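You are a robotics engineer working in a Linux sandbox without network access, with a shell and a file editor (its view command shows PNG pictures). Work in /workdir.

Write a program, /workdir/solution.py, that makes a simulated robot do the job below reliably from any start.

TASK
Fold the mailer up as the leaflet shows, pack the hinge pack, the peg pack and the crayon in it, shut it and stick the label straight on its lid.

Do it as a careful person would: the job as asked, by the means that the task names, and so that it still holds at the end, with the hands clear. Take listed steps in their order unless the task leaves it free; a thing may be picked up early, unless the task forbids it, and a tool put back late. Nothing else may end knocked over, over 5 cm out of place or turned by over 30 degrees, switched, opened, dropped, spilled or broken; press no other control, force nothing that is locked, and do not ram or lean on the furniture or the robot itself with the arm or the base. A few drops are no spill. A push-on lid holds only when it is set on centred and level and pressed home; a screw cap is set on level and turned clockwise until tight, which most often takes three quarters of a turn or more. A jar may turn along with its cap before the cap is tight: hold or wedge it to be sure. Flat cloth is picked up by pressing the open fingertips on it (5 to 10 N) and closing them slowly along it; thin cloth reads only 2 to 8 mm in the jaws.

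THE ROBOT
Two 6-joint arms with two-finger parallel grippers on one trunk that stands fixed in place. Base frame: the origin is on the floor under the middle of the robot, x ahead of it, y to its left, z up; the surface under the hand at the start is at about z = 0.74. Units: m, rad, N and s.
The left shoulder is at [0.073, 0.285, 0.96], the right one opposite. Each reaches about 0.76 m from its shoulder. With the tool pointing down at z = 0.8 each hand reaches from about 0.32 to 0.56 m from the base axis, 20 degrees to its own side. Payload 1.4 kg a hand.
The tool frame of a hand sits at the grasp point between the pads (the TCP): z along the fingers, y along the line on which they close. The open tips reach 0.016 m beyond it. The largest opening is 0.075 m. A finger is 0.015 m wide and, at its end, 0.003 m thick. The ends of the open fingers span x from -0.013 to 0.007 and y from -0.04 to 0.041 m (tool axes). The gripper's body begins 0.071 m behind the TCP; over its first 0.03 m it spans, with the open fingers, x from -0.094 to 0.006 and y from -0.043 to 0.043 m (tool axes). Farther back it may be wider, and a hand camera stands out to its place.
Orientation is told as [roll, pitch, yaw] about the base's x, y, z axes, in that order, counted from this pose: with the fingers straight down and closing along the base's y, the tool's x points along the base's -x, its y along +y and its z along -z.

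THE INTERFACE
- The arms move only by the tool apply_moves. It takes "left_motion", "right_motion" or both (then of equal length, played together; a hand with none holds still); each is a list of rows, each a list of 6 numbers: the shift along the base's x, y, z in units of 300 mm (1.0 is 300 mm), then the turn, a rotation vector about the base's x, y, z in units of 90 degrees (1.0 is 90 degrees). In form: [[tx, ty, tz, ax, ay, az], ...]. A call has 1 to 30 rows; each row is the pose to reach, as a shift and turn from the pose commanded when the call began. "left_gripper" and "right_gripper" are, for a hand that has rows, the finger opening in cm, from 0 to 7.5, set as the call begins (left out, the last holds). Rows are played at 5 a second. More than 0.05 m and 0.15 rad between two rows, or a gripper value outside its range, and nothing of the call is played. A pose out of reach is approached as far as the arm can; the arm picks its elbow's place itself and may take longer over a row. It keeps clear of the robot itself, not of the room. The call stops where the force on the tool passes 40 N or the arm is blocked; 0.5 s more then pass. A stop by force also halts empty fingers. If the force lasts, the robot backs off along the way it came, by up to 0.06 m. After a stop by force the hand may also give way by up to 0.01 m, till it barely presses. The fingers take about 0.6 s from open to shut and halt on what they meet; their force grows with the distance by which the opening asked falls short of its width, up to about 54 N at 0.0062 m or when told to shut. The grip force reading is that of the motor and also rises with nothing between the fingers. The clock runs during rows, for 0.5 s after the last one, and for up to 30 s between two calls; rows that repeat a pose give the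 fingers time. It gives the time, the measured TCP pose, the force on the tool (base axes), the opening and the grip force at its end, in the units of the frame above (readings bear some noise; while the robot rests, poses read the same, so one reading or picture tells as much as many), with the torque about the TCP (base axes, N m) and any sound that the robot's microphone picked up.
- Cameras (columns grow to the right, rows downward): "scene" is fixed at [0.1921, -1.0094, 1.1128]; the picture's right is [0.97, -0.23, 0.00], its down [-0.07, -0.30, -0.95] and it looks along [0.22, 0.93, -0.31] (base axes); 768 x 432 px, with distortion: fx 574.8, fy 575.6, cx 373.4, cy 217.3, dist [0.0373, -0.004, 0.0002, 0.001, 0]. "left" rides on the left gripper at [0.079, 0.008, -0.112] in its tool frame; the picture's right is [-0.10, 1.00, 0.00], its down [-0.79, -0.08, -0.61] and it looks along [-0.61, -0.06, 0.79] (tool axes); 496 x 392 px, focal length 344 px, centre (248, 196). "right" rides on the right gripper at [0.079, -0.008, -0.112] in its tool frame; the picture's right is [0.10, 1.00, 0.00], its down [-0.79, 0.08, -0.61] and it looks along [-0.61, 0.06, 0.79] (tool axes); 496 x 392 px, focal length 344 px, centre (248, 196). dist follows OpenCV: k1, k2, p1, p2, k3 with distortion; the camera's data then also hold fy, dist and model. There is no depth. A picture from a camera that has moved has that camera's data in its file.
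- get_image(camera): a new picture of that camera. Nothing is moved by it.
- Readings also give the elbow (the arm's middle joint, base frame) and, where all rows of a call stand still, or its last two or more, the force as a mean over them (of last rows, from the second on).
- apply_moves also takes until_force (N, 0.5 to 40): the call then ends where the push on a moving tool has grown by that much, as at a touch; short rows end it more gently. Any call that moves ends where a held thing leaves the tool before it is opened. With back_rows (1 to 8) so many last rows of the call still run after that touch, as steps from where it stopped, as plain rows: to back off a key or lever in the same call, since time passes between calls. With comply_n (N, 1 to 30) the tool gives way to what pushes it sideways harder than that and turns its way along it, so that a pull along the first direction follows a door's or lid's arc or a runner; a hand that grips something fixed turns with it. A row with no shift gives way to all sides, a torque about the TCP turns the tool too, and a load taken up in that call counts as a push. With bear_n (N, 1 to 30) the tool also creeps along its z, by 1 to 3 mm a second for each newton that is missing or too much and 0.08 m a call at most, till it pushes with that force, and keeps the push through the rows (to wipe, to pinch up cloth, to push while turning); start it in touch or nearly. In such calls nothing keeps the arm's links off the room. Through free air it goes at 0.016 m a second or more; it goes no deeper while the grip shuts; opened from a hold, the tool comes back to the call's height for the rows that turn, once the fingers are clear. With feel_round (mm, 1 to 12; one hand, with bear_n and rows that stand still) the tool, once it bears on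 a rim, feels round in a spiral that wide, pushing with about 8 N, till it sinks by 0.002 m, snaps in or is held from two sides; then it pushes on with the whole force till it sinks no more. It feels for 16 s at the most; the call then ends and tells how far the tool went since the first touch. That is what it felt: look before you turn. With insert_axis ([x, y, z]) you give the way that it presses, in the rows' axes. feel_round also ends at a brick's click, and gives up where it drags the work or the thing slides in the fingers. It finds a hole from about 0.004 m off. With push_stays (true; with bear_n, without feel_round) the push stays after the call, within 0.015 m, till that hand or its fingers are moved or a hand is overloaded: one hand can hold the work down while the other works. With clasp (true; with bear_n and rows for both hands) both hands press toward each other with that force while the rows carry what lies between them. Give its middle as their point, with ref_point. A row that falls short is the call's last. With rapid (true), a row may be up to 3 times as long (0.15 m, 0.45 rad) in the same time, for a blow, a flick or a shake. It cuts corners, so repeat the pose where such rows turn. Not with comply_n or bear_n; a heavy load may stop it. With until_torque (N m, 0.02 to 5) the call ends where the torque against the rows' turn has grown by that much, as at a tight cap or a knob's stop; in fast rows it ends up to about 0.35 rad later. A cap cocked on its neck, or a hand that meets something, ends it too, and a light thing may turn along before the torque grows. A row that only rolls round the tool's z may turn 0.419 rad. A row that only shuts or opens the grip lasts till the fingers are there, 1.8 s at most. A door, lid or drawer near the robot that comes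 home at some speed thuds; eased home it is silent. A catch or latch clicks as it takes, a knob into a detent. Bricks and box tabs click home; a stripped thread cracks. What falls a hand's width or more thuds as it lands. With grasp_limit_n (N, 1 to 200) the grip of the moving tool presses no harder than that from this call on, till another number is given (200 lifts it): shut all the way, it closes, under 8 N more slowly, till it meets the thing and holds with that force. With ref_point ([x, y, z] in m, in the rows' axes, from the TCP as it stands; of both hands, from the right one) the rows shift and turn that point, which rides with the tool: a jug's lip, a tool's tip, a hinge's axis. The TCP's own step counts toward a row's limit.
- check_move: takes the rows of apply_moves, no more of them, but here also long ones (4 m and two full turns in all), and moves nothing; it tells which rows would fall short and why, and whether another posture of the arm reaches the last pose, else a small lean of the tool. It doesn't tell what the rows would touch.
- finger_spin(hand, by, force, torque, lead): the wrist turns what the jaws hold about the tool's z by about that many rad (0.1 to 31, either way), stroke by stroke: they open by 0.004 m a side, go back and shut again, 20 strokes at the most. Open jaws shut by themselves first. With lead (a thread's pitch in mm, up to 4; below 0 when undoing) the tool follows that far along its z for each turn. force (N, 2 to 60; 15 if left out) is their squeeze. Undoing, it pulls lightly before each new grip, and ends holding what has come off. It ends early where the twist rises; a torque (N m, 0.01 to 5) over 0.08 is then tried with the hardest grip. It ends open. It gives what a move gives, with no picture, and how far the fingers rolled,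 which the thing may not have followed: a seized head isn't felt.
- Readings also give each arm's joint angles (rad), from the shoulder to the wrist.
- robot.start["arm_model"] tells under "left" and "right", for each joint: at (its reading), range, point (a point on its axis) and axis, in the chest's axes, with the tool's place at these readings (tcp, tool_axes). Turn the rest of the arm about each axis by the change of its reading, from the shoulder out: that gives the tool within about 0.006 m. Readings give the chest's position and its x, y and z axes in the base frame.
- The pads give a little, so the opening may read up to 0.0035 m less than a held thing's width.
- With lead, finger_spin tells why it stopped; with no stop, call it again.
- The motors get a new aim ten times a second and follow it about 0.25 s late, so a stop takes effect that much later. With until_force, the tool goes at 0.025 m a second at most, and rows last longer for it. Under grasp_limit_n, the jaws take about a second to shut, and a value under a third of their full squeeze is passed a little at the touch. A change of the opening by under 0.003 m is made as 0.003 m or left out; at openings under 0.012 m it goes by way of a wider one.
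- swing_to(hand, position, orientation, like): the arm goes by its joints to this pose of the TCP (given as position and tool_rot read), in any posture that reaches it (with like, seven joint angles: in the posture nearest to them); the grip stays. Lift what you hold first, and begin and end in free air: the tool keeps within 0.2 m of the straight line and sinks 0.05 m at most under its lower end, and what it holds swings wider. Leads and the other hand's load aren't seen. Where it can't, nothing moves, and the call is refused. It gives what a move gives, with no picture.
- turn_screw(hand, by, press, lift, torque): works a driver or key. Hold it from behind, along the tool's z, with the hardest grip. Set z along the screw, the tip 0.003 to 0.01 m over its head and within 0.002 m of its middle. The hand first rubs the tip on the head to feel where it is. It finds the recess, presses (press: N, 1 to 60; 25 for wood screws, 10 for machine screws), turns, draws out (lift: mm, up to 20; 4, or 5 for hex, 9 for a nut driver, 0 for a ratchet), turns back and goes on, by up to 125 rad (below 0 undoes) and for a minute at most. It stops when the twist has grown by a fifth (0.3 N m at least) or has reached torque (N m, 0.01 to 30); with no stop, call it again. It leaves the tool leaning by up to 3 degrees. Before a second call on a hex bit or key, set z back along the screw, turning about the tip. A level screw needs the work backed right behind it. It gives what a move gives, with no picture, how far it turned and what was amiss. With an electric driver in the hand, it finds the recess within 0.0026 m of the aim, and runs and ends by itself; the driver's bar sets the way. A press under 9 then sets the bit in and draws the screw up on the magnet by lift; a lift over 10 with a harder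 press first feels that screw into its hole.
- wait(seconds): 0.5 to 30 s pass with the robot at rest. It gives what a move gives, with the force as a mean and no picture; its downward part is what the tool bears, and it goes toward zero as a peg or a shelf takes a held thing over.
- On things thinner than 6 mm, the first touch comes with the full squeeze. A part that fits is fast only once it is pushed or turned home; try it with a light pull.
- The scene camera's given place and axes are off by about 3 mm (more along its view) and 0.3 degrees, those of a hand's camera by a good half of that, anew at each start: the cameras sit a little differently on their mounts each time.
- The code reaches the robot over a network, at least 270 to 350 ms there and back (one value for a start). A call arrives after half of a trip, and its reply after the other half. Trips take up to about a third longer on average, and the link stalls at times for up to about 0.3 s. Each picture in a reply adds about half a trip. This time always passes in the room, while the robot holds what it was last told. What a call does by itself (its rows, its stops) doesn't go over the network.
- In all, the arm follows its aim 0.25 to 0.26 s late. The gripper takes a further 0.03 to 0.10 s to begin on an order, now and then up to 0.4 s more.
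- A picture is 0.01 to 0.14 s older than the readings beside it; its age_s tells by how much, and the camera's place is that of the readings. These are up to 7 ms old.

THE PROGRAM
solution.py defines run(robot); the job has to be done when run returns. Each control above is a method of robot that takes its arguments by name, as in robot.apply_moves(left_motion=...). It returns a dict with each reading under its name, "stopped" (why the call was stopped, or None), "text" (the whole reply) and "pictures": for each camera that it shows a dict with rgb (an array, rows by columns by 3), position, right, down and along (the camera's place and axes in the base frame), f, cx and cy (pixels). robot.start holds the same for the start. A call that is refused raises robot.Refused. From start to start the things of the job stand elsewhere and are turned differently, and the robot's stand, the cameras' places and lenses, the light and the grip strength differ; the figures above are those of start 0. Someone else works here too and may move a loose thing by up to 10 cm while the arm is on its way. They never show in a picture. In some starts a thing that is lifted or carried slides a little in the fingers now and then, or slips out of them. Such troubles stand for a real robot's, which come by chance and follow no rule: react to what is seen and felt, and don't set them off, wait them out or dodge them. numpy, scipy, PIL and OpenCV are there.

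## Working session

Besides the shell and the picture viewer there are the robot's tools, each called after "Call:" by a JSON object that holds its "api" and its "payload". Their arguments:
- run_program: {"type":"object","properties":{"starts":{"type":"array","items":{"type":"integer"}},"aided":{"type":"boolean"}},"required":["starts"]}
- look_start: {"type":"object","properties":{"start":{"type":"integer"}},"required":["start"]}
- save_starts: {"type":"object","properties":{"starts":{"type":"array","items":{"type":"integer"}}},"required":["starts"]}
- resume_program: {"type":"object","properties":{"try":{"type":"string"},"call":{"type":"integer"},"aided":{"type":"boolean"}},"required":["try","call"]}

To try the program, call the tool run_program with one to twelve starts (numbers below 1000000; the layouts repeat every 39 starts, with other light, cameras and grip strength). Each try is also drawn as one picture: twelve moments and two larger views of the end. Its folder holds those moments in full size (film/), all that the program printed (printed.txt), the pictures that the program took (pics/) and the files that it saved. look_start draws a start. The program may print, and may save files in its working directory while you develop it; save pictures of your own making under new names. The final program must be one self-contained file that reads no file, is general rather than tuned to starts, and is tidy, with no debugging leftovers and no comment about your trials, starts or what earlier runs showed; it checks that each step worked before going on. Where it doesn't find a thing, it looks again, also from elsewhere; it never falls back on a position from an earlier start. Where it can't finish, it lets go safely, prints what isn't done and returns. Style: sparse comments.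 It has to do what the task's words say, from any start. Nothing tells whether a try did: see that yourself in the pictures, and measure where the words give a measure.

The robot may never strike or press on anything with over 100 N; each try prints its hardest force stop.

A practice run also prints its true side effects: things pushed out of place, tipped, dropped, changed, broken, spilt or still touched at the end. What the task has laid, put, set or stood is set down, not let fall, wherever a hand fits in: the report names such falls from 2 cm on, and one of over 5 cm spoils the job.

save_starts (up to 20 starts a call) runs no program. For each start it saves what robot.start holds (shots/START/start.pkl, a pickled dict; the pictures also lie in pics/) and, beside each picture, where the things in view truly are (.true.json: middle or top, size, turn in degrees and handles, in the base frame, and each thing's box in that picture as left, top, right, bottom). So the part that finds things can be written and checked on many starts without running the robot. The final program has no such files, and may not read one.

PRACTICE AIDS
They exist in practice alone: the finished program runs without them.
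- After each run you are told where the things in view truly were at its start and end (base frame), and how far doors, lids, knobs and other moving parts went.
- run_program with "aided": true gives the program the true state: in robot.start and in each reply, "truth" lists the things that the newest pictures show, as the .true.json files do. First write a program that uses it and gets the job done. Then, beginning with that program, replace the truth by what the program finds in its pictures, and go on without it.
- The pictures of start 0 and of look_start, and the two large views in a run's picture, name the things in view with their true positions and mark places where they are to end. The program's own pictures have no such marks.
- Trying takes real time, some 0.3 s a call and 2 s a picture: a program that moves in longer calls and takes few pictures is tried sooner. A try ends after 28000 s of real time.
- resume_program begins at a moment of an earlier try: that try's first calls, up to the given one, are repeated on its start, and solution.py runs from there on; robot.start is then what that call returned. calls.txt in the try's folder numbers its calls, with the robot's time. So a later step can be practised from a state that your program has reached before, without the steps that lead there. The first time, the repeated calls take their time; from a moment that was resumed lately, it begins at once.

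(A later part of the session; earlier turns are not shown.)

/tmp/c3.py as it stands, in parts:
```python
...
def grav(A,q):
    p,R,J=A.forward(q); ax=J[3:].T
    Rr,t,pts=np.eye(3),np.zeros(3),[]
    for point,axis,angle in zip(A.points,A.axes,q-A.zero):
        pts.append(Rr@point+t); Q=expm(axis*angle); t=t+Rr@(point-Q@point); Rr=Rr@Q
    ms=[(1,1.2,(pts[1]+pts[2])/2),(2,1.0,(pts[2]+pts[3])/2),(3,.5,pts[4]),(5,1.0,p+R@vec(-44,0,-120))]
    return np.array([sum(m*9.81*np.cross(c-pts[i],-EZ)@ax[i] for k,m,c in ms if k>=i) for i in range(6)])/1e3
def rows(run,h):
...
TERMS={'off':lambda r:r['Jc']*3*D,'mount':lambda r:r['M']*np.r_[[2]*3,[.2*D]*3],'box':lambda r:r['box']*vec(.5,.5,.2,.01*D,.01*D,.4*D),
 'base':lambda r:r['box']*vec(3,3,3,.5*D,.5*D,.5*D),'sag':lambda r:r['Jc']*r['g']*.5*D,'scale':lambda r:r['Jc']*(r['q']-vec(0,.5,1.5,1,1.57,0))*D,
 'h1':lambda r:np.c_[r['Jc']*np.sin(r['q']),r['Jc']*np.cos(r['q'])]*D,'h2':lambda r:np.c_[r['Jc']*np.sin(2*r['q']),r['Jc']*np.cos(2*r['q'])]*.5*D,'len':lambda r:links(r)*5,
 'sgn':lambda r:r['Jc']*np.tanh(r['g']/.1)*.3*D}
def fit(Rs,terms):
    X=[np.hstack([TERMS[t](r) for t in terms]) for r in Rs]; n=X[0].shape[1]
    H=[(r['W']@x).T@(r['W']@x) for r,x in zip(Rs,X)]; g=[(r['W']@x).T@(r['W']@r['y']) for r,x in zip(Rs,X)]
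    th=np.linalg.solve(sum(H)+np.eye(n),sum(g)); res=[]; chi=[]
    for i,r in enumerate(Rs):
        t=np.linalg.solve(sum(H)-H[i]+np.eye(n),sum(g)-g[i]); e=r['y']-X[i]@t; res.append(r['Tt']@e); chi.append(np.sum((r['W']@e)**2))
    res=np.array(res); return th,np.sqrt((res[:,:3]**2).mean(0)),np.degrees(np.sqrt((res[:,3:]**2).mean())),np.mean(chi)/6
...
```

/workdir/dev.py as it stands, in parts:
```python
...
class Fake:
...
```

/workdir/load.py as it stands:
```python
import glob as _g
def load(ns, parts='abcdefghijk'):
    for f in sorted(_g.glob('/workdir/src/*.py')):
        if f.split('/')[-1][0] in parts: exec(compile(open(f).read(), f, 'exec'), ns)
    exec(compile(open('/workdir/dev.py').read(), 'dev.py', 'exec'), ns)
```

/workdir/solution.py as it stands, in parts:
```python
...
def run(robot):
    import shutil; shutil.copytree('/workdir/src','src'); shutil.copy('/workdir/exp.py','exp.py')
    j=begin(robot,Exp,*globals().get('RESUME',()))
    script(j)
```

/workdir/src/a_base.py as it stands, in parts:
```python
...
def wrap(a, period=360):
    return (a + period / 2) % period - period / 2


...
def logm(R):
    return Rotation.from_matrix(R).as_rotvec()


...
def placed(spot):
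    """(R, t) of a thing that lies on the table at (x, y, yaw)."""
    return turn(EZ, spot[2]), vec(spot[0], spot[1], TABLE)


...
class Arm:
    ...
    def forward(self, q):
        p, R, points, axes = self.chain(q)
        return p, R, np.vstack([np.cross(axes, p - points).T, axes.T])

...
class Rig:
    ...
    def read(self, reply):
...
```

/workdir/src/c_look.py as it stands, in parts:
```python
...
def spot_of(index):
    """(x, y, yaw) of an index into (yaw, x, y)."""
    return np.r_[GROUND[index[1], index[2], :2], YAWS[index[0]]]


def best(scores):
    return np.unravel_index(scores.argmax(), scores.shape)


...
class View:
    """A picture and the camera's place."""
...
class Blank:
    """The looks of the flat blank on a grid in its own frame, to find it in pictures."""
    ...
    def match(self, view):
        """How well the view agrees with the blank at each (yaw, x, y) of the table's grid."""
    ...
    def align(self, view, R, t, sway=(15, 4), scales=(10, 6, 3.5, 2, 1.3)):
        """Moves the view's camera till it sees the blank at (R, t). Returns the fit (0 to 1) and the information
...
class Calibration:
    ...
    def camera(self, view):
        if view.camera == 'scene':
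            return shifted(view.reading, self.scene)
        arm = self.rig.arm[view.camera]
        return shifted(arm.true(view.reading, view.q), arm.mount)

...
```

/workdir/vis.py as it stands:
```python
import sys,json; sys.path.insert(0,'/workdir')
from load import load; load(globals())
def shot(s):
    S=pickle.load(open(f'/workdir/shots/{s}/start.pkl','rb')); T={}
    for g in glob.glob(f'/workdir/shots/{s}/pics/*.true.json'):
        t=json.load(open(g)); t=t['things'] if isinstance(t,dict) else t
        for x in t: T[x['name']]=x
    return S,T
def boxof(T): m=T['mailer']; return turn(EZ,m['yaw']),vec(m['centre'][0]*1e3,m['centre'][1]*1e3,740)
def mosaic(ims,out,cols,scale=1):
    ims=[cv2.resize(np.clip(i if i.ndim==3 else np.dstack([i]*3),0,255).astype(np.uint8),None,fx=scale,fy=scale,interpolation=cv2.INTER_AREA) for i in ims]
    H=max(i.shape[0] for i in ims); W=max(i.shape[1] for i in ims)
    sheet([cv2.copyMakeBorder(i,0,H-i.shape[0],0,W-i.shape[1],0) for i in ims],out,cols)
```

Call:
{"api": "run_program", "payload": {"starts": [8,29,22,6,12,11,33,9], "aided": true}}

```text
start 8: the program ran to its end; ended at 31 s after 26 calls; force stops 0; side effects: none; picture: runs/052_start8/film.png
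truly, at the start (base frame, m): mailer middle [0.268, -0.084, 0.741], turned -79.0 degrees; hinge pack middle [0.253, 0.305, 0.75], turned 94.0 degrees; mailer inside top [0.272, -0.083, 0.743], turned -79.0 degrees; peg pack middle [0.338, 0.158, 0.749], turned -141.0 degrees; crayon middle [0.524, -0.271, 0.749], turned -171.0 degrees; label middle [0.362, -0.424, 0.815], turned -109.0 degrees; mailer right back ear middle [0.371, -0.185, 0.741], turned to 0.0 degrees (shut 90.0, open 0.0); mailer right outer wall middle [0.292, -0.209, 0.741], turned to -0.0 degrees (shut 90.0, open 0.0); mailer left wall top middle [0.239, 0.073, 0.741], turned to 0.0 degrees (shut 90.0, open 0.0); mailer left outer wall middle [0.245, 0.041, 0.741], turned to -0.0 degrees (shut 90.0, open 0.0); mailer right wall top middle [0.298, -0.241, 0.741], turned to 0.0 degrees (shut 90.0, open 0.0); mailer left inner wall middle [0.233, 0.104, 0.741], turned to 0.0 degrees (shut 90.0, open 0.0); mailer right inner wall middle [0.304, -0.272, 0.741], turned to 0.0 degrees (shut 90.0, open 0.0); mailer left back ear middle [0.327, 0.048, 0.741], turned to 0.0 degrees (shut 90.0, open 0.0); mailer right lid wing middle [0.451, -0.16, 0.741], turned to 0.0 degrees (shut 90.0, open 0.0); mailer left front ear middle [0.166, 0.018, 0.741], turned to -0.0 degrees (shut 90.0, open 0.0)
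truly, at the end (base frame, m): mailer middle [0.268, -0.084, 0.741], turned -79.0 degrees; hinge pack middle [0.253, 0.305, 0.75], turned 94.0 degrees; mailer inside top [0.272, -0.083, 0.743], turned -79.0 degrees; peg pack middle [0.338, 0.158, 0.749], turned -141.0 degrees; crayon middle [0.524, -0.271, 0.749], turned -171.0 degrees; label middle [0.362, -0.424, 0.815], turned -109.0 degrees; label feeder middle [0.398, -0.437, 0.777], turned -109.0 degrees; mailer right inner wall middle [0.304, -0.272, 0.741], turned to 0.0 degrees (shut 90.0, open 0.0); mailer right wall top middle [0.298, -0.241, 0.741], turned to 0.0 degrees (shut 90.0, open 0.0); mailer right outer wall middle [0.292, -0.209, 0.741], turned to -0.0 degrees (shut 90.0, open 0.0); mailer right back ear middle [0.371, -0.185, 0.741], turned to 0.0 degrees (shut 90.0, open 0.0); mailer right front ear middle [0.21, -0.216, 0.741], turned to -0.0 degrees (shut 90.0, open 0.0); mailer right lid wing middle [0.451, -0.16, 0.741], turned to 0.0 degrees (shut 90.0, open 0.0); mailer left inner wall middle [0.233, 0.104, 0.741], turned to 0.0 degrees (shut 90.0, open 0.0); mailer back wall middle [0.35, -0.069, 0.741], turned to -0.0 degrees (shut 90.0, open 0.0); mailer front wall middle [0.187, -0.099, 0.741], turned to 0.0 degrees (shut 90.0, open 0.0)
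truly, parts that move: mailer right back ear turns from 90 (shut) to 0 (open) degrees: 0 at the start, 0 to 0 on the way, 0 at the end; mailer right outer wall turns from 90 (shut) to 0 (open) degrees: -0 at the start, -0 to -0 on the way, -0 at the end; mailer left wall top turns from 90 (shut) to 0 (open) degrees: 0 at the start, 0 to 0 on the way, 0 at the end; mailer left outer wall turns from 90 (shut) to 0 (open) degrees: -0 at the start, -0 to -0 on the way, -0 at the end; mailer right wall top turns from 90 (shut) to 0 (open) degrees: 0 at the start, 0 to 0 on the way, 0 at the end; mailer left inner wall turns from 90 (shut) to 0 (open) degrees: 0 at the start, 0 to 0 on the way, 0 at the end; mailer right inner wall turns from 90 (shut) to 0 (open) degrees: 0 at the start, 0 to 0 on the way, 0 at the end; mailer left back ear turns from 90 (shut) to 0 (open) degrees: 0 at the start, 0 to 0 on the way, 0 at the end

start 29: the program ran to its end; ended at 32 s after 26 calls; force stops 0; side effects: none; picture: runs/052_start29/film.png
truly, at the start (base frame, m): mailer middle [0.456, -0.049, 0.741], turned -20.0 degrees; hinge pack middle [0.348, 0.269, 0.75], turned -30.0 degrees; mailer inside top [0.458, -0.045, 0.743], turned -20.0 degrees; peg pack middle [0.275, 0.143, 0.749], turned -36.0 degrees; crayon middle [0.3, -0.317, 0.749], turned -105.0 degrees; label middle [0.387, -0.312, 0.815], turned -113.0 degrees; mailer left back ear middle [0.373, 0.069, 0.741], turned to 0.0 degrees (shut 90.0, open 0.0); mailer left wall top middle [0.306, 0.006, 0.741], turned to 0.0 degrees (shut 90.0, open 0.0); mailer left inner wall middle [0.276, 0.017, 0.741], turned to 0.0 degrees (shut 90.0, open 0.0); mailer left outer wall middle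 [0.336, -0.005, 0.741], turned to -0.0 degrees (shut 90.0, open 0.0); label feeder middle [0.422, -0.327, 0.777], turned -113.0 degrees; mailer left lid wing middle [0.411, 0.143, 0.741], turned to 0.0 degrees (shut 90.0, open 0.0); mailer left front ear middle [0.317, -0.085, 0.741], turned to -0.0 degrees (shut 90.0, open 0.0); mailer front wall middle [0.428, -0.126, 0.741], turned to 0.0 degrees (shut 90.0, open 0.0); mailer back wall middle [0.485, 0.029, 0.741], turned to -0.0 degrees (shut 90.0, open 0.0); mailer lid middle [0.513, 0.106, 0.741], turned to -0.0 degrees (shut 90.0, open 0.0)
truly, at the end (base frame, m): mailer middle [0.456, -0.049, 0.741], turned -20.0 degrees; hinge pack middle [0.348, 0.269, 0.75], turned -30.0 degrees; mailer inside top [0.458, -0.045, 0.743], turned -20.0 degrees; peg pack middle [0.275, 0.143, 0.749], turned -36.0 degrees; crayon middle [0.3, -0.317, 0.749], turned -105.0 degrees; label middle [0.387, -0.312, 0.815], turned -113.0 degrees; label feeder middle [0.422, -0.327, 0.777], turned -113.0 degrees; mailer left lid wing middle [0.411, 0.143, 0.741], turned to 0.0 degrees (shut 90.0, open 0.0); mailer front wall middle [0.428, -0.126, 0.741], turned to 0.0 degrees (shut 90.0, open 0.0); mailer left front ear middle [0.317, -0.085, 0.741], turned to -0.0 degrees (shut 90.0, open 0.0); mailer tuck flap middle [0.539, 0.179, 0.741], turned to -0.0 degrees (shut 90.0, open 0.0); mailer right front ear middle [0.54, -0.166, 0.741], turned to -0.0 degrees (shut 90.0, open 0.0); mailer left back ear middle [0.373, 0.069, 0.741], turned to 0.0 degrees (shut 90.0, open 0.0); mailer lid middle [0.513, 0.106, 0.741], turned to -0.0 degrees (shut 90.0, open 0.0); mailer left inner wall middle [0.276, 0.017, 0.741], turned to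 0.0 degrees (shut 90.0, open 0.0); mailer left outer wall middle [0.336, -0.005, 0.741], turned to -0.0 degrees (shut 90.0, open 0.0)
truly, parts that move: mailer left back ear turns from 90 (shut) to 0 (open) degrees: 0 at the start, 0 to 0 on the way, 0 at the end; mailer left wall top turns from 90 (shut) to 0 (open) degrees: 0 at the start, 0 to 0 on the way, 0 at the end; mailer left inner wall turns from 90 (shut) to 0 (open) degrees: 0 at the start, 0 to 0 on the way, 0 at the end; mailer left outer wall turns from 90 (shut) to 0 (open) degrees: -0 at the start, -0 to -0 on the way, -0 at the end; mailer left lid wing turns from 90 (shut) to 0 (open) degrees: 0 at the start, 0 to 0 on the way, 0 at the end; mailer left front ear turns from 90 (shut) to 0 (open) degrees: -0 at the start, -0 to -0 on the way, -0 at the end; mailer front wall turns from 90 (shut) to 0 (open) degrees: 0 at the start, 0 to 0 on the way, 0 at the end; mailer back wall turns from 90 (shut) to 0 (open) degrees: -0 at the start, -0 to -0 on the way, -0 at the end

start 22: the program ran to its end; ended at 32 s after 26 calls; force stops 0; side effects: none; picture: runs/052_start22/film.png
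truly, at the start (base frame, m): mailer middle [0.446, 0.049, 0.741], turned -29.0 degrees; hinge pack middle [0.314, 0.353, 0.75], turned -112.0 degrees; mailer inside top [0.448, 0.052, 0.743], turned -29.0 degrees; peg pack middle [0.393, 0.516, 0.749], turned -111.0 degrees; crayon middle [0.402, -0.142, 0.749], turned 43.0 degrees; label middle [0.501, -0.175, 0.815], turned -73.0 degrees; mailer left back ear middle [0.381, 0.177, 0.741], turned to 0.0 degrees (shut 90.0, open 0.0); mailer left inner wall middle [0.278, 0.141, 0.741], turned to 0.0 degrees (shut 90.0, open 0.0); mailer left wall top middle [0.306, 0.125, 0.741], turned to 0.0 degrees (shut 90.0, open 0.0); mailer left lid wing middle [0.431, 0.245, 0.742], turned to 0.0 degrees (shut 90.0, open 0.0); mailer left outer wall middle [0.334, 0.11, 0.741], turned to -0.0 degrees (shut 90.0, open 0.0); mailer back wall middle [0.486, 0.122, 0.741], turned to -0.0 degrees (shut 90.0, open 0.0); mailer left front ear middle [0.303, 0.034, 0.741], turned to -0.0 degrees (shut 90.0, open 0.0); mailer lid middle [0.525, 0.193, 0.741], turned to -0.0 degrees (shut 90.0, open 0.0); mailer tuck flap middle [0.562, 0.261, 0.741], turned to 0.0 degrees (shut 90.0, open 0.0); mailer front wall middle [0.407, -0.024, 0.741], turned to 0.0 degrees (shut 90.0, open 0.0)
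truly, at the end (base frame, m): mailer middle [0.446, 0.049, 0.741], turned -29.0 degrees; hinge pack middle [0.314, 0.353, 0.75], turned -112.0 degrees; mailer inside top [0.448, 0.052, 0.743], turned -29.0 degrees; peg pack middle [0.393, 0.516, 0.749], turned -111.0 degrees; crayon middle [0.402, -0.142, 0.749], turned 43.0 degrees; label middle [0.501, -0.175, 0.815], turned -73.0 degrees; mailer left lid wing middle [0.431, 0.245, 0.742], turned to 0.0 degrees (shut 90.0, open 0.0); mailer left back ear middle [0.381, 0.177, 0.741], turned to 0.0 degrees (shut 90.0, open 0.0); mailer left inner wall middle [0.278, 0.141, 0.741], turned to 0.0 degrees (shut 90.0, open 0.0); mailer left wall top middle [0.306, 0.125, 0.741], turned to 0.0 degrees (shut 90.0, open 0.0); mailer left outer wall middle [0.334, 0.11, 0.741], turned to -0.0 degrees (shut 90.0, open 0.0); label feeder middle [0.537, -0.163, 0.777], turned -73.0 degrees; mailer lid middle [0.525, 0.193, 0.741], turned to -0.0 degrees (shut 90.0, open 0.0); mailer tuck flap middle [0.562, 0.261, 0.741], turned to 0.0 degrees (shut 90.0, open 0.0); mailer back wall middle [0.486, 0.122, 0.741], turned to -0.0 degrees (shut 90.0, open 0.0); mailer left front ear middle [0.303, 0.034, 0.741], turned to -0.0 degrees (shut 90.0, open 0.0)
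truly, parts that move: mailer left back ear turns from 90 (shut) to 0 (open) degrees: 0 at the start, 0 to 0 on the way, 0 at the end; mailer left inner wall turns from 90 (shut) to 0 (open) degrees: 0 at the start, 0 to 0 on the way, 0 at the end; mailer left wall top turns from 90 (shut) to 0 (open) degrees: 0 at the start, 0 to 0 on the way, 0 at the end; mailer left lid wing turns from 90 (shut) to 0 (open) degrees: 0 at the start, 0 to 0 on the way, 0 at the end; mailer left outer wall turns from 90 (shut) to 0 (open) degrees: -0 at the start, -0 to -0 on the way, -0 at the end; mailer back wall turns from 90 (shut) to 0 (open) degrees: -0 at the start, -0 to -0 on the way, -0 at the end; mailer left front ear turns from 90 (shut) to 0 (open) degrees: -0 at the start, -0 to -0 on the way, -0 at the end; mailer lid turns from 90 (shut) to 0 (open) degrees: -0 at the start, -0 to -0 on the way, -0 at the end

start 6: the program ran to its end; ended at 31 s after 26 calls; force stops 0; side effects: none; picture: runs/052_start6/film.png
truly, at the start (base frame, m): mailer middle [0.494, -0.043, 0.741], turned 102.0 degrees; hinge pack middle [0.26, 0.227, 0.75], turned 172.0 degrees; mailer inside top [0.49, -0.044, 0.743], turned 102.0 degrees; peg pack middle [0.447, 0.23, 0.749], turned -144.0 degrees; crayon middle [0.365, -0.281, 0.749], turned -72.0 degrees; label middle [0.315, -0.43, 0.815], turned -91.0 degrees; mailer left lid wing middle [0.355, -0.183, 0.741], turned to 0.0 degrees (shut 90.0, open 0.0); mailer tuck flap middle [0.257, -0.093, 0.741], turned to -0.0 degrees (shut 90.0, open 0.0); mailer lid middle [0.333, -0.077, 0.741], turned to -0.0 degrees (shut 90.0, open 0.0); mailer right lid wing middle [0.31, 0.029, 0.741], turned to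 0.0 degrees (shut 90.0, open 0.0); mailer left back ear middle [0.438, -0.176, 0.741], turned to 0.0 degrees (shut 90.0, open 0.0); mailer back wall middle [0.413, -0.06, 0.741], turned to -0.0 degrees (shut 90.0, open 0.0); mailer right back ear middle [0.39, 0.056, 0.741], turned to 0.0 degrees (shut 90.0, open 0.0); mailer left outer wall middle [0.52, -0.168, 0.741], turned to -0.0 degrees (shut 90.0, open 0.0); mailer right inner wall middle [0.455, 0.145, 0.741], turned to 0.0 degrees (shut 90.0, open 0.0); mailer right wall top middle [0.461, 0.114, 0.741], turned to 0.0 degrees (shut 90.0, open 0.0)
truly, at the end (base frame, m): mailer middle [0.494, -0.043, 0.741], turned 102.0 degrees; hinge pack middle [0.26, 0.227, 0.75], turned 172.0 degrees; mailer inside top [0.49, -0.044, 0.743], turned 102.0 degrees; peg pack middle [0.447, 0.23, 0.749], turned -144.0 degrees; crayon middle [0.365, -0.281, 0.749], turned -72.0 degrees; label middle [0.315, -0.43, 0.815], turned -91.0 degrees; label feeder middle [0.353, -0.43, 0.777], turned -91.0 degrees; mailer left lid wing middle [0.355, -0.183, 0.741], turned to 0.0 degrees (shut 90.0, open 0.0); mailer left back ear middle [0.438, -0.176, 0.741], turned to 0.0 degrees (shut 90.0, open 0.0); mailer left inner wall middle [0.533, -0.23, 0.741], turned to 0.0 degrees (shut 90.0, open 0.0); mailer right inner wall middle [0.455, 0.145, 0.741], turned to 0.0 degrees (shut 90.0, open 0.0); mailer left wall top middle [0.527, -0.199, 0.741], turned to 0.0 degrees (shut 90.0, open 0.0); mailer left outer wall middle [0.52, -0.168, 0.741], turned to -0.0 degrees (shut 90.0, open 0.0); mailer tuck flap middle [0.257, -0.093, 0.741], turned to -0.0 degrees (shut 90.0, open 0.0); mailer right wall top middle [0.461, 0.114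, 0.741], turned to 0.0 degrees (shut 90.0, open 0.0); mailer lid middle [0.333, -0.077, 0.741], turned to -0.0 degrees (shut 90.0, open 0.0)
truly, parts that move: mailer left lid wing turns from 90 (shut) to 0 (open) degrees: 0 at the start, 0 to 0 on the way, 0 at the end; mailer tuck flap turns from 90 (shut) to 0 (open) degrees: -0 at the start, -0 to -0 on the way, -0 at the end; mailer lid turns from 90 (shut) to 0 (open) degrees: -0 at the start, -0 to -0 on the way, -0 at the end; mailer right lid wing turns from 90 (shut) to 0 (open) degrees: 0 at the start, 0 to 0 on the way, 0 at the end; mailer left back ear turns from 90 (shut) to 0 (open) degrees: 0 at the start, 0 to 0 on the way, 0 at the end; mailer back wall turns from 90 (shut) to 0 (open) degrees: -0 at the start, -0 to -0 on the way, -0 at the end; mailer right back ear turns from 90 (shut) to 0 (open) degrees: 0 at the start, 0 to 0 on the way, 0 at the end; mailer left outer wall turns from 90 (shut) to 0 (open) degrees: -0 at the start, -0 to -0 on the way, -0 at the end

start 12: the program ran to its end; ended at 33 s after 26 calls; force stops 0; side effects: none; picture: runs/052_start12/film.png
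truly, at the start (base frame, m): mailer middle [0.475, -0.043, 0.741], turned -88.0 degrees; hinge pack middle [0.448, 0.385, 0.75], turned -35.0 degrees; mailer inside top [0.479, -0.043, 0.743], turned -88.0 degrees; peg pack middle [0.557, 0.298, 0.749], turned -153.0 degrees; crayon middle [0.42, -0.395, 0.749], turned -106.0 degrees; label middle [0.554, -0.29, 0.815], turned -95.0 degrees; mailer left front ear middle [0.388, 0.072, 0.741], turned to -0.0 degrees (shut 90.0, open 0.0); mailer right front ear middle [0.399, -0.165, 0.741], turned to -0.0 degrees (shut 90.0, open 0.0); mailer front wall middle [0.392, -0.047, 0.741], turned to 0.0 degrees (shut 90.0, open 0.0); mailer left wall top middle [0.468, 0.117, 0.741], turned to 0.0 degrees (shut 90.0, open 0.0); mailer left inner wall middle [0.467, 0.148, 0.741], turned to 0.0 degrees (shut 90.0, open 0.0); mailer left outer wall middle [0.47, 0.084, 0.741], turned to -0.0 degrees (shut 90.0, open 0.0); mailer right outer wall middle [0.481, -0.17, 0.741], turned to -0.0 degrees (shut 90.0, open 0.0); mailer right wall top middle [0.482, -0.203, 0.741], turned to 0.0 degrees (shut 90.0, open 0.0); mailer right inner wall middle [0.483, -0.234, 0.741], turned to 0.0 degrees (shut 90.0, open 0.0); mailer left back ear middle [0.551, 0.079, 0.741], turned to 0.0 degrees (shut 90.0, open 0.0)
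truly, at the end (base frame, m): mailer middle [0.475, -0.043, 0.741], turned -88.0 degrees; hinge pack middle [0.448, 0.385, 0.75], turned -35.0 degrees; mailer inside top [0.479, -0.043, 0.743], turned -88.0 degrees; peg pack middle [0.557, 0.298, 0.749], turned -153.0 degrees; crayon middle [0.42, -0.395, 0.749], turned -106.0 degrees; label middle [0.554, -0.29, 0.815], turned -95.0 degrees; mailer right inner wall middle [0.483, -0.234, 0.741], turned to 0.0 degrees (shut 90.0, open 0.0); mailer right front ear middle [0.399, -0.165, 0.741], turned to -0.0 degrees (shut 90.0, open 0.0); mailer right wall top middle [0.482, -0.203, 0.741], turned to 0.0 degrees (shut 90.0, open 0.0); mailer right outer wall middle [0.481, -0.17, 0.741], turned to -0.0 degrees (shut 90.0, open 0.0); mailer left inner wall middle [0.467, 0.148, 0.741], turned to 0.0 degrees (shut 90.0, open 0.0); label feeder middle [0.592, -0.293, 0.777], turned -95.0 degrees; mailer left wall top middle [0.468, 0.117, 0.741], turned to 0.0 degrees (shut 90.0, open 0.0); mailer left front ear middle [0.388, 0.072, 0.741], turned to -0.0 degrees (shut 90.0, open 0.0); mailer left outer wall middle [0.47, 0.084, 0.741], turned to -0.0 degrees (shut 90.0, open 0.0); mailer right back ear middle [0.562, -0.158, 0.741], turned to 0.0 degrees (shut 90.0, open 0.0)
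truly, parts that move: mailer left front ear turns from 90 (shut) to 0 (open) degrees: -0 at the start, -0 to -0 on the way, -0 at the end; mailer right front ear turns from 90 (shut) to 0 (open) degrees: -0 at the start, -0 to -0 on the way, -0 at the end; mailer front wall turns from 90 (shut) to 0 (open) degrees: 0 at the start, 0 to 0 on the way, 0 at the end; mailer left wall top turns from 90 (shut) to 0 (open) degrees: 0 at the start, 0 to 0 on the way, 0 at the end; mailer left inner wall turns from 90 (shut) to 0 (open) degrees: 0 at the start, 0 to 0 on the way, 0 at the end; mailer left outer wall turns from 90 (shut) to 0 (open) degrees: -0 at the start, -0 to -0 on the way, -0 at the end; mailer right outer wall turns from 90 (shut) to 0 (open) degrees: -0 at the start, -0 to -0 on the way, -0 at the end; mailer right wall top turns from 90 (shut) to 0 (open) degrees: 0 at the start, 0 to 0 on the way, 0 at the end

start 11: the program ran to its end; ended at 32 s after 26 calls; force stops 0; side effects: none; picture: runs/052_start11/film.png
truly, at the start (base frame, m): mailer middle [0.441, -0.125, 0.741], turned 151.0 degrees; hinge pack middle [0.272, 0.152, 0.75], turned -179.0 degrees; mailer inside top [0.439, -0.128, 0.743], turned 151.0 degrees; peg pack middle [0.545, 0.113, 0.749], turned -95.0 degrees; crayon middle [0.323, -0.477, 0.749], turned -2.0 degrees; label middle [0.53, -0.344, 0.815], turned -120.0 degrees; mailer tuck flap middle [0.322, -0.336, 0.741], turned to -0.0 degrees (shut 90.0, open 0.0); mailer right inner wall middle [0.274, -0.031, 0.741], turned to 0.0 degrees (shut 90.0, open 0.0); mailer lid middle [0.36, -0.268, 0.741], turned to -0.0 degrees (shut 90.0, open 0.0); mailer right wall top middle [0.302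, -0.046, 0.741], turned to 0.0 degrees (shut 90.0, open 0.0); mailer right outer wall middle [0.33, -0.062, 0.741], turned to -0.0 degrees (shut 90.0, open 0.0); mailer right front ear middle [0.378, 0.004, 0.741], turned to -0.0 degrees (shut 90.0, open 0.0); mailer left lid wing middle [0.454, -0.322, 0.741], turned to 0.0 degrees (shut 90.0, open 0.0); mailer right lid wing middle [0.265, -0.216, 0.741], turned to 0.0 degrees (shut 90.0, open 0.0); mailer back wall middle [0.4, -0.197, 0.741], turned to -0.0 degrees (shut 90.0, open 0.0); mailer right back ear middle [0.297, -0.138, 0.741], turned to 0.0 degrees (shut 90.0, open 0.0)
truly, at the end (base frame, m): mailer middle [0.441, -0.125, 0.741], turned 151.0 degrees; hinge pack middle [0.272, 0.152, 0.75], turned -179.0 degrees; mailer inside top [0.439, -0.128, 0.743], turned 151.0 degrees; peg pack middle [0.545, 0.113, 0.749], turned -95.0 degrees; crayon middle [0.323, -0.477, 0.749], turned -2.0 degrees; label middle [0.53, -0.344, 0.815], turned -120.0 degrees; mailer tuck flap middle [0.322, -0.336, 0.741], turned to -0.0 degrees (shut 90.0, open 0.0); mailer lid middle [0.36, -0.268, 0.741], turned to -0.0 degrees (shut 90.0, open 0.0); mailer left lid wing middle [0.454, -0.322, 0.741], turned to 0.0 degrees (shut 90.0, open 0.0); mailer right lid wing middle [0.265, -0.216, 0.741], turned to 0.0 degrees (shut 90.0, open 0.0); mailer back wall middle [0.4, -0.197, 0.741], turned to -0.0 degrees (shut 90.0, open 0.0); mailer left back ear middle [0.504, -0.254, 0.741], turned to 0.0 degrees (shut 90.0, open 0.0); label feeder middle [0.563, -0.363, 0.777], turned -120.0 degrees; mailer right back ear middle [0.297, -0.138, 0.741], turned to 0.0 degrees (shut 90.0, open 0.0); mailer left outer wall middle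 [0.552, -0.188, 0.741], turned to -0.0 degrees (shut 90.0, open 0.0); mailer right outer wall middle [0.33, -0.062, 0.741], turned to -0.0 degrees (shut 90.0, open 0.0)
truly, parts that move: mailer tuck flap turns from 90 (shut) to 0 (open) degrees: -0 at the start, -0 to -0 on the way, -0 at the end; mailer right inner wall turns from 90 (shut) to 0 (open) degrees: 0 at the start, 0 to 0 on the way, 0 at the end; mailer lid turns from 90 (shut) to 0 (open) degrees: -0 at the start, -0 to -0 on the way, -0 at the end; mailer right wall top turns from 90 (shut) to 0 (open) degrees: 0 at the start, 0 to 0 on the way, 0 at the end; mailer right outer wall turns from 90 (shut) to 0 (open) degrees: -0 at the start, -0 to -0 on the way, -0 at the end; mailer right front ear turns from 90 (shut) to 0 (open) degrees: -0 at the start, -0 to -0 on the way, -0 at the end; mailer left lid wing turns from 90 (shut) to 0 (open) degrees: 0 at the start, 0 to 0 on the way, 0 at the end; mailer right lid wing turns from 90 (shut) to 0 (open) degrees: 0 at the start, 0 to 0 on the way, 0 at the end

start 33: the program ran to its end; ended at 33 s after 26 calls; force stops 0; side effects: none; picture: runs/052_start33/film.png
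truly, at the start (base frame, m): mailer middle [0.28, -0.041, 0.741], turned -72.0 degrees; hinge pack middle [0.271, 0.301, 0.75], turned 39.0 degrees; mailer inside top [0.284, -0.04, 0.743], turned -72.0 degrees; peg pack middle [0.332, 0.168, 0.749], turned 165.0 degrees; crayon middle [0.233, -0.366, 0.749], turned -50.0 degrees; label middle [0.401, -0.271, 0.815], turned -112.0 degrees; mailer right outer wall middle [0.319, -0.163, 0.741], turned to -0.0 degrees (shut 90.0, open 0.0); mailer right wall top middle [0.329, -0.194, 0.741], turned to 0.0 degrees (shut 90.0, open 0.0); mailer right back ear middle [0.394, -0.13, 0.741], turned to 0.0 degrees (shut 90.0, open 0.0); mailer right inner wall middle [0.339, -0.224, 0.741], turned to 0.0 degrees (shut 90.0, open 0.0); label feeder middle [0.437, -0.285, 0.777], turned -112.0 degrees; mailer right front ear middle [0.239, -0.179, 0.741], turned to -0.0 degrees (shut 90.0, open 0.0); mailer right lid wing middle [0.471, -0.094, 0.741], turned to 0.0 degrees (shut 90.0, open 0.0); mailer left outer wall middle [0.242, 0.08, 0.741], turned to -0.0 degrees (shut 90.0, open 0.0); mailer back wall middle [0.36, -0.016, 0.741], turned to -0.0 degrees (shut 90.0, open 0.0); mailer left wall top middle [0.232, 0.111, 0.741], turned to 0.0 degrees (shut 90.0, open 0.0)
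truly, at the end (base frame, m): mailer middle [0.28, -0.041, 0.741], turned -72.0 degrees; hinge pack middle [0.271, 0.301, 0.75], turned 39.0 degrees; mailer inside top [0.284, -0.04, 0.743], turned -72.0 degrees; peg pack middle [0.332, 0.168, 0.749], turned 165.0 degrees; crayon middle [0.233, -0.366, 0.749], turned -50.0 degrees; label middle [0.401, -0.271, 0.815], turned -112.0 degrees; label feeder middle [0.437, -0.285, 0.777], turned -112.0 degrees; mailer right inner wall middle [0.339, -0.224, 0.741], turned to 0.0 degrees (shut 90.0, open 0.0); mailer right wall top middle [0.329, -0.194, 0.741], turned to 0.0 degrees (shut 90.0, open 0.0); mailer right outer wall middle [0.319, -0.163, 0.741], turned to -0.0 degrees (shut 90.0, open 0.0); mailer right front ear middle [0.239, -0.179, 0.741], turned to -0.0 degrees (shut 90.0, open 0.0); mailer right back ear middle [0.394, -0.13, 0.741], turned to 0.0 degrees (shut 90.0, open 0.0); mailer left inner wall middle [0.222, 0.141, 0.741], turned to 0.0 degrees (shut 90.0, open 0.0); mailer left lid wing middle [0.405, 0.112, 0.741], turned to 0.0 degrees (shut 90.0, open 0.0); mailer left back ear middle [0.322, 0.096, 0.741], turned to 0.0 degrees (shut 90.0, open 0.0); mailer left wall top middle [0.232, 0.111, 0.741], turned to 0.0 degrees (shut 90.0, open 0.0)
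truly, parts that move: mailer right outer wall turns from 90 (shut) to 0 (open) degrees: -0 at the start, -0 to -0 on the way, -0 at the end; mailer right wall top turns from 90 (shut) to 0 (open) degrees: 0 at the start, 0 to 0 on the way, 0 at the end; mailer right back ear turns from 90 (shut) to 0 (open) degrees: 0 at the start, 0 to 0 on the way, 0 at the end; mailer right inner wall turns from 90 (shut) to 0 (open) degrees: 0 at the start, 0 to 0 on the way, 0 at the end; mailer right front ear turns from 90 (shut) to 0 (open) degrees: -0 at the start, -0 to -0 on the way, -0 at the end; mailer right lid wing turns from 90 (shut) to 0 (open) degrees: 0 at the start, 0 to 0 on the way, 0 at the end; mailer left outer wall turns from 90 (shut) to 0 (open) degrees: -0 at the start, -0 to -0 on the way, -0 at the end; mailer back wall turns from 90 (shut) to 0 (open) degrees: -0 at the start, -0 to -0 on the way, -0 at the end

start 9: the program ran to its end; ended at 34 s after 26 calls; force stops 0; side effects: none; picture: runs/052_start9/film.png
truly, at the start (base frame, m): mailer middle [0.452, -0.064, 0.741], turned -105.0 degrees; hinge pack middle [0.505, 0.195, 0.75], turned 85.0 degrees; mailer inside top [0.456, -0.065, 0.743], turned -105.0 degrees; peg pack middle [0.314, 0.05, 0.749], turned 122.0 degrees; crayon middle [0.356, -0.451, 0.749], turned -77.0 degrees; label middle [0.596, -0.441, 0.815], turned -68.0 degrees; mailer left front ear middle [0.405, 0.072, 0.741], turned to -0.0 degrees (shut 90.0, open 0.0); mailer left inner wall middle [0.503, 0.121, 0.741], turned to 0.0 degrees (shut 90.0, open 0.0); mailer right inner wall middle [0.401, -0.248, 0.741], turned to 0.0 degrees (shut 90.0, open 0.0); mailer left wall top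 middle [0.494, 0.091, 0.741], turned to 0.0 degrees (shut 90.0, open 0.0); label feeder middle [0.631, -0.427, 0.777], turned -68.0 degrees
truly, at the end (base frame, m): mailer middle [0.452, -0.064, 0.741], turned -105.0 degrees; hinge pack middle [0.505, 0.195, 0.75], turned 85.0 degrees; mailer inside top [0.456, -0.065, 0.743], turned -105.0 degrees; peg pack middle [0.314, 0.05, 0.749], turned 122.0 degrees; crayon middle [0.356, -0.451, 0.749], turned -77.0 degrees; label middle [0.596, -0.441, 0.815], turned -68.0 degrees; mailer right inner wall middle [0.401, -0.248, 0.741], turned to 0.0 degrees (shut 90.0, open 0.0); mailer right wall top middle [0.41, -0.218, 0.741], turned to 0.0 degrees (shut 90.0, open 0.0); mailer right outer wall middle [0.418, -0.187, 0.741], turned to -0.0 degrees (shut 90.0, open 0.0); mailer right front ear middle [0.342, -0.156, 0.741], turned to -0.0 degrees (shut 90.0, open 0.0); mailer right back ear middle [0.499, -0.2, 0.741], turned to 0.0 degrees (shut 90.0, open 0.0); mailer left inner wall middle [0.503, 0.121, 0.741], turned to 0.0 degrees (shut 90.0, open 0.0); mailer left front ear middle [0.405, 0.072, 0.741], turned to -0.0 degrees (shut 90.0, open 0.0); mailer right lid wing middle [0.583, -0.212, 0.741], turned to 0.0 degrees (shut 90.0, open 0.0); label feeder middle [0.631, -0.427, 0.777], turned -68.0 degrees; mailer left wall top middle [0.494, 0.091, 0.741], turned to 0.0 degrees (shut 90.0, open 0.0)
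truly, parts that move: mailer left front ear turns from 90 (shut) to 0 (open) degrees: -0 at the start, -0 to -0 on the way, -0 at the end; mailer left inner wall turns from 90 (shut) to 0 (open) degrees: 0 at the start, 0 to 0 on the way, 0 at the end; mailer right inner wall turns from 90 (shut) to 0 (open) degrees: 0 at the start, 0 to 0 on the way, 0 at the end; mailer left wall top turns from 90 (shut) to 0 (open) degrees: 0 at the start, 0 to 0 on the way, 0 at the end; mailer right front ear turns from 90 (shut) to 0 (open) degrees: -0 at the start, -0 to -0 on the way, -0 at the end; mailer right back ear turns from 90 (shut) to 0 (open) degrees: 0 at the start, 0 to 0 on the way, 0 at the end; mailer right lid wing turns from 90 (shut) to 0 (open) degrees: 0 at the start, 0 to 0 on the way, 0 at the end; mailer front wall turns from 90 (shut) to 0 (open) degrees: 0 at the start, 0 to 0 on the way, 0 at the end
```

```bash
cd /workdir; cat >> vis.py <<'E'
def recorded(run):
    out=[]
    for f in sorted(glob.glob(f'/workdir/runs/{run}/p[0-9]*_*.pkl'),key=lambda f:int(f.split('/p')[-1].split('_')[0])):
        d=pickle.load(open(f,'rb')); c=f[:-4].split('_')[-1]
        V=View(d['pic'],c,np.array(d['last'][c+'_joint angles'])[JOINTS] if c in HANDS else None); V.d=d; out.append(V)
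    return out
E
cat > /tmp/s2.py <<'E'
exec(open('/workdir/vis.py').read())
B=Blank()
for s in map(int,sys.argv[1:]):
    Vs=recorded(f'052_start{s}'); j=Job(Fake(s)); C=j.calibration; T=Vs[-1].d['T']; R,t=boxof(T); t0=time.time()
    for V in Vs: V.place,V.axes=C.camera(V)
    Ms=[B.match(V) for V in Vs]
    spot=spot_of(best(sum(ndimage.maximum_filter(M,(3,11,11),mode=('wrap','constant','constant'))+.2*M for M in Ms)))
    near=(abs(wrap(YAWS-spot[2]))<11)[:,None,None]&(np.linalg.norm(GROUND[...,:2]-spot[:2],axis=2)<55)
    C.blanks=[spot]; out=[]
    for V,M in zip(Vs,Ms):
        own=spot_of(best(M*near)); fit,I=B.align(V,*placed(own)); out.append(f'{V.camera[0]}{(M*near).max():.2f}/{fit:.2f}')
        if fit>.3:
            C.blanks=[own]; C.add(V,I)
    C.blanks=[spot]; C.fit(); R1,t1=placed(C.blanks[0]); res=[]
    for V,_,p,A,W in C.sights:
        q,Q=C.camera(V); m=W@np.r_[R1.T@(q-t1)-p,logm(R1.T@Q@A.T)]; res.append(f'{V.camera[0]}{np.linalg.norm(m):.0f}')
    for V in Vs: V.place,V.axes=C.camera(V)
    print(s,'err',C.blanks[0]-(t[0],t[1],T['mailer']['yaw']),f'{time.time()-t0:.0f}s',' '.join(out),'\n    ',' '.join(res),'scene',C.scene[:3])
    pickle.dump((Vs,C.blanks[0],T,C.errors),open(f'/workdir/v/survey_{s}.pkl','wb'))
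E
export OMP_NUM_THREADS=1 OPENBLAS_NUM_THREADS=1; python3 /tmp/s2.py 8 29 22 6 > /tmp/o1 & python3 /tmp/s2.py 12 11 33 9; wait; cat /tmp/o1; python3 - <<'E'
exec(open('/workdir/vis.py').read())
Vs=pickle.load(open('/workdir/v/survey_33.pkl','rb'))[0]
mosaic([V.rgb[...,::-1] for V in Vs[3:17]]+[cv2.resize(Vs[-1].rgb[...,::-1],(496,279))],'/workdir/v/m.png',5,.52)
E
```

```text
12 err [-10.   -2.4   0.3] 35s s0.32/0.79 l0.25/0.73 r0.25/0.65 l0.21/0.87 r0.24/0.79 l0.00/0.00 r0.01/0.00 l0.17/0.84 r0.18/0.80 l0.21/0.83 r0.21/0.73 l0.24/0.85 r0.29/0.75 l0.15/0.79 r0.19/0.74 l0.19/0.88 r0.21/0.76 s0.29/0.80 
     s1 l2 r1 l6 r2 l4 r6 l1 r5 l3 r3 l3 r5 l7 r2 s0 scene [ 8.8 -1.8  0.9]
11 err [-18.   -2.7  -1.5] 32s s0.32/0.89 l0.19/0.47 r0.18/0.77 l0.01/0.25 r0.17/0.80 l0.00/0.00 r0.16/0.73 l0.00/0.00 r0.16/0.83 l0.14/0.78 r0.19/0.70 l0.20/0.83 r0.19/0.82 l0.16/0.64 r0.18/0.80 l0.05/0.00 r0.25/0.81 s0.30/0.83 
     s1 l1 r1 r2 r3 r3 l6 r1 l4 r2 l3 r2 r1 s1 scene [ 1.6 -1.7  4.6]
33 err [15.7  1.1 -0.2] 33s s0.29/0.71 l0.29/0.62 r0.19/0.66 l0.19/0.87 r0.18/0.80 l0.00/0.00 r0.00/0.00 l0.15/0.85 r0.19/0.73 l0.21/0.83 r0.20/0.84 l0.25/0.71 r0.18/0.75 l0.27/0.40 r0.14/0.59 l0.16/0.59 r0.15/0.57 s0.25/0.70 
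     s2 l2 r4 l6 r6 l4 r4 l6 r4 l2 r2 l3 r4 l6 r4 s1 scene [11.1  0.1 11.1]
9 err [-1.1 -7.1 -1.1] 32s s0.20/0.84 l0.05/0.93 r0.09/0.86 l0.10/0.90 r0.23/0.83 l0.00/0.00 r0.01/0.00 l0.09/0.83 r0.17/0.82 l0.10/0.81 r0.24/0.80 l0.14/0.86 r0.29/0.80 l0.08/0.84 r0.16/0.76 l0.07/0.74 r0.27/0.85 s0.21/0.84 
     s1 l7 r8 l3 r2 l4 r2 l1 r1 l2 r4 l2 r4 l22 r2 s1 scene [-9.7 -0.2  9. ]
8 err [ 4.1 -1.2 -0.5] 34s s0.32/0.50 l0.30/0.72 r0.31/0.81 l0.13/0.91 r0.28/0.86 l0.00/0.00 r0.01/0.00 l0.02/0.07 r0.26/0.79 l0.18/0.83 r0.24/0.86 l0.26/0.81 r0.32/0.80 l0.32/0.74 r0.27/0.71 l0.13/0.71 r0.22/0.75 s0.37/0.54 
     s6 l2 r3 l6 r5 r8 l4 r1 l2 r4 l2 r2 l4 r3 s3 scene [2.4 1.9 7.9]
29 err [-4.8  1.1 -0.1] 32s s0.26/0.80 l0.21/0.40 r0.20/0.68 l0.20/0.77 r0.20/0.85 l0.00/0.00 r0.00/0.00 l0.17/0.71 r0.15/0.82 l0.19/0.57 r0.20/0.71 l0.27/0.67 r0.30/0.79 l0.21/0.42 r0.26/0.77 l0.19/0.33 r0.19/0.80 s0.25/0.80 
     s0 l3 r2 l5 r3 l2 r5 l5 r2 l2 r3 l2 r2 l3 r2 s1 scene [-6.5  1.8 -3.6]
22 err [-9.9  0.4  0. ] 32s s0.39/0.84 l0.27/0.57 r0.04/0.00 l0.27/0.71 r0.15/0.93 l0.08/0.00 r0.00/0.00 l0.20/0.65 r0.04/0.00 l0.33/0.64 r0.26/0.82 l0.34/0.72 r0.29/0.84 l0.31/0.50 r0.19/0.84 l0.33/0.52 r0.12/0.92 s0.40/0.82 
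     s1 l2 l2 r6 l3 l2 r1 l2 r2 l3 r2 l2 r5 s1 scene [4.8 1.  2.7]
6 err [4.8 6.2 0.2] 31s s0.32/0.88 l0.20/0.55 r0.19/0.51 l0.19/0.88 r0.15/0.85 l0.00/0.00 r0.01/0.00 l0.15/0.85 r0.11/0.86 l0.17/0.84 r0.16/0.72 l0.47/0.74 r0.17/0.78 l0.27/0.59 r0.15/0.76 l0.17/0.87 r0.19/0.85 s0.32/0.88 
     s0 l2 r2 l6 r10 l4 r4 l2 r4 l2 r2 l2 r3 l3 r3 s1 scene [ 0.4  4.6 -0.3]
```

View /workdir/v/m.png

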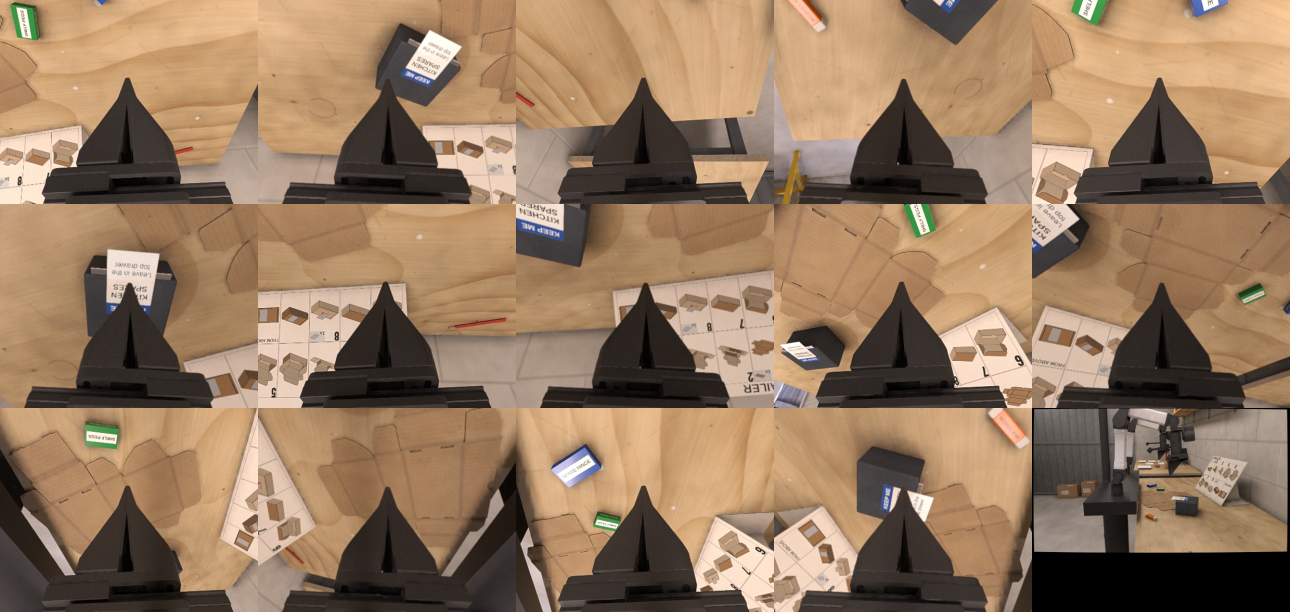

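```bash
cd /workdir && cat > /tmp/c7.py <<'E'
exec(open('/tmp/c5.py').read().split("def both")[0])
np.set_printoptions(precision=1)
TERMS['stand']=lambda r:r['box']*vec(10,10,10,1e-4*D,1e-4*D,1e-4*D)
TERMS['tcp']=lambda r:r['M']*np.r_[[10]*3,[1e-4*D]*3]
for run in('049_start25','049_start7'):
    for h in HANDS:
        Rs=rows(run,h)
        for ex in(('stand',),('stand','tilt')):
            th,e,w,chi=fit(Rs,('off','mount','sag')+ex); print(run,h,ex,'chi',round(chi,1),e,'off',th[:6]*3,'mnt',th[6:9]*2,'stand',th[18:21]*10,'tilt',th[27:29]*.5)
        A=Rs[0]['A']; S,T=shot(int(run.split('start')[1])); 
        for nm,q in(('start',np.array(S[h+'_joint angles'])[JOINTS]),('model',A.zero)):
            th,e,w,chi=fit(Rs,('off','mount','sag','stand')); J=A.forward(q)[2]; print('     ',nm,np.degrees(q),'offset effect',(J@(th[:6]*3*D))[:3],'with sag',(J@(th[:6]*3*D+th[12:18]*.5*D*grav(A,q)))[:3])
E
python3 /tmp/c7.py
```

```text
049_start25 left ('stand',) chi 5.4 [0.7 0.8 0.6] off [ 0.1 -1.6  1.  -3.2  1.6  0.8] mnt [-0.1 -0.9  0.2] stand [-8.9 -2.8  0.9] tilt []
049_start25 left ('stand', 'tilt') chi 3.7 [0.7 0.7 0.5] off [ 0.1 -0.8  1.4 -3.3  1.2  0.9] mnt [-0.1 -0.8  0.4] stand [-3.4 -2.9  7.9] tilt [-0.1 -1.1]
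      start [31.3 16.4 91.3 72.1 90.4 31.3] offset effect [ 9.9 -1.6  1.8] with sag [ 8.6 -0.9 -2.4]
      model [31.3 16.4 91.3 72.2 90.4 31.3] offset effect [ 9.9 -1.6  1.7] with sag [ 8.6 -0.9 -2.4]
049_start25 right ('stand',) chi 8.7 [1.  1.2 1.1] off [ 0.4 -1.2  0.4 -3.   1.8 -1.1] mnt [ 0.4 -0.5 -1. ] stand [-9.6  4.2  0.6] tilt []
049_start25 right ('stand', 'tilt') chi 5.9 [0.9 1.  0.6] off [ 0.5 -0.4  0.2 -3.   1.4 -1. ] mnt [ 0.4 -0.8 -0.4] stand [-5.6  3.4  7. ] tilt [ 0.1 -1. ]
      start [16.4 24.1 81.  75.2 89.7 16.4] offset effect [11.6 -0.7  2.7] with sag [ 9.7 -1.3 -1.7]
      model [16.4 24.1 81.  75.1 89.7 16.4] offset effect [11.6 -0.7  2.7] with sag [ 9.7 -1.3 -1.7]
049_start7 left ('stand',) chi 5.8 [0.8 1.1 0.5] off [-0.8 -1.5  0.8  1.9 -0.9 -5.6] mnt [-5.3 -2.3  2.1] stand [ 7.7 -4.2 -2.1] tilt []
049_start7 left ('stand', 'tilt') chi 4.8 [0.8 1.  0.7] off [-0.7 -0.9  0.9  2.  -1.3 -5.4] mnt [-5.  -1.9  2.2] stand [10.8 -3.3  0.8] tilt [ 0.1 -0.6]
      start [45.5 20.  86.4 73.2 90.3 45.4] offset effect [-6.4 13.3  6.5] with sag [-7.6 14.6  2.1]
      model [45.5 20.  86.4 73.2 90.3 45.4] offset effect [-6.4 13.3  6.5] with sag [-7.6 14.6  2.1]
049_start7 right ('stand',) chi 7.3 [0.8 1.2 0.7] off [ 0.8 -1.2  0.4  0.4  2.2  0.5] mnt [-0.3 -0.2  0.9] stand [5.1 2.1 1.3] tilt []
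049_start7 right ('stand', 'tilt') chi 5.7 [0.7 1.  0.6] off [ 0.9 -0.5  0.3  0.4  1.8  0.6] mnt [-0.4 -0.4  1. ] stand [7.9 1.3 5.2] tilt [-0.1 -0.7]
      start [12.4  8.6 88.3 82.9 89.7 12.5] offset effect [-4.  -3.1  3.8] with sag [-4.7 -3.2  0.8]
      model [12.4  8.6 88.3 82.9 89.7 12.5] offset effect [-4.  -3.1  3.8] with sag [-4.7 -3.2  0.8]
```

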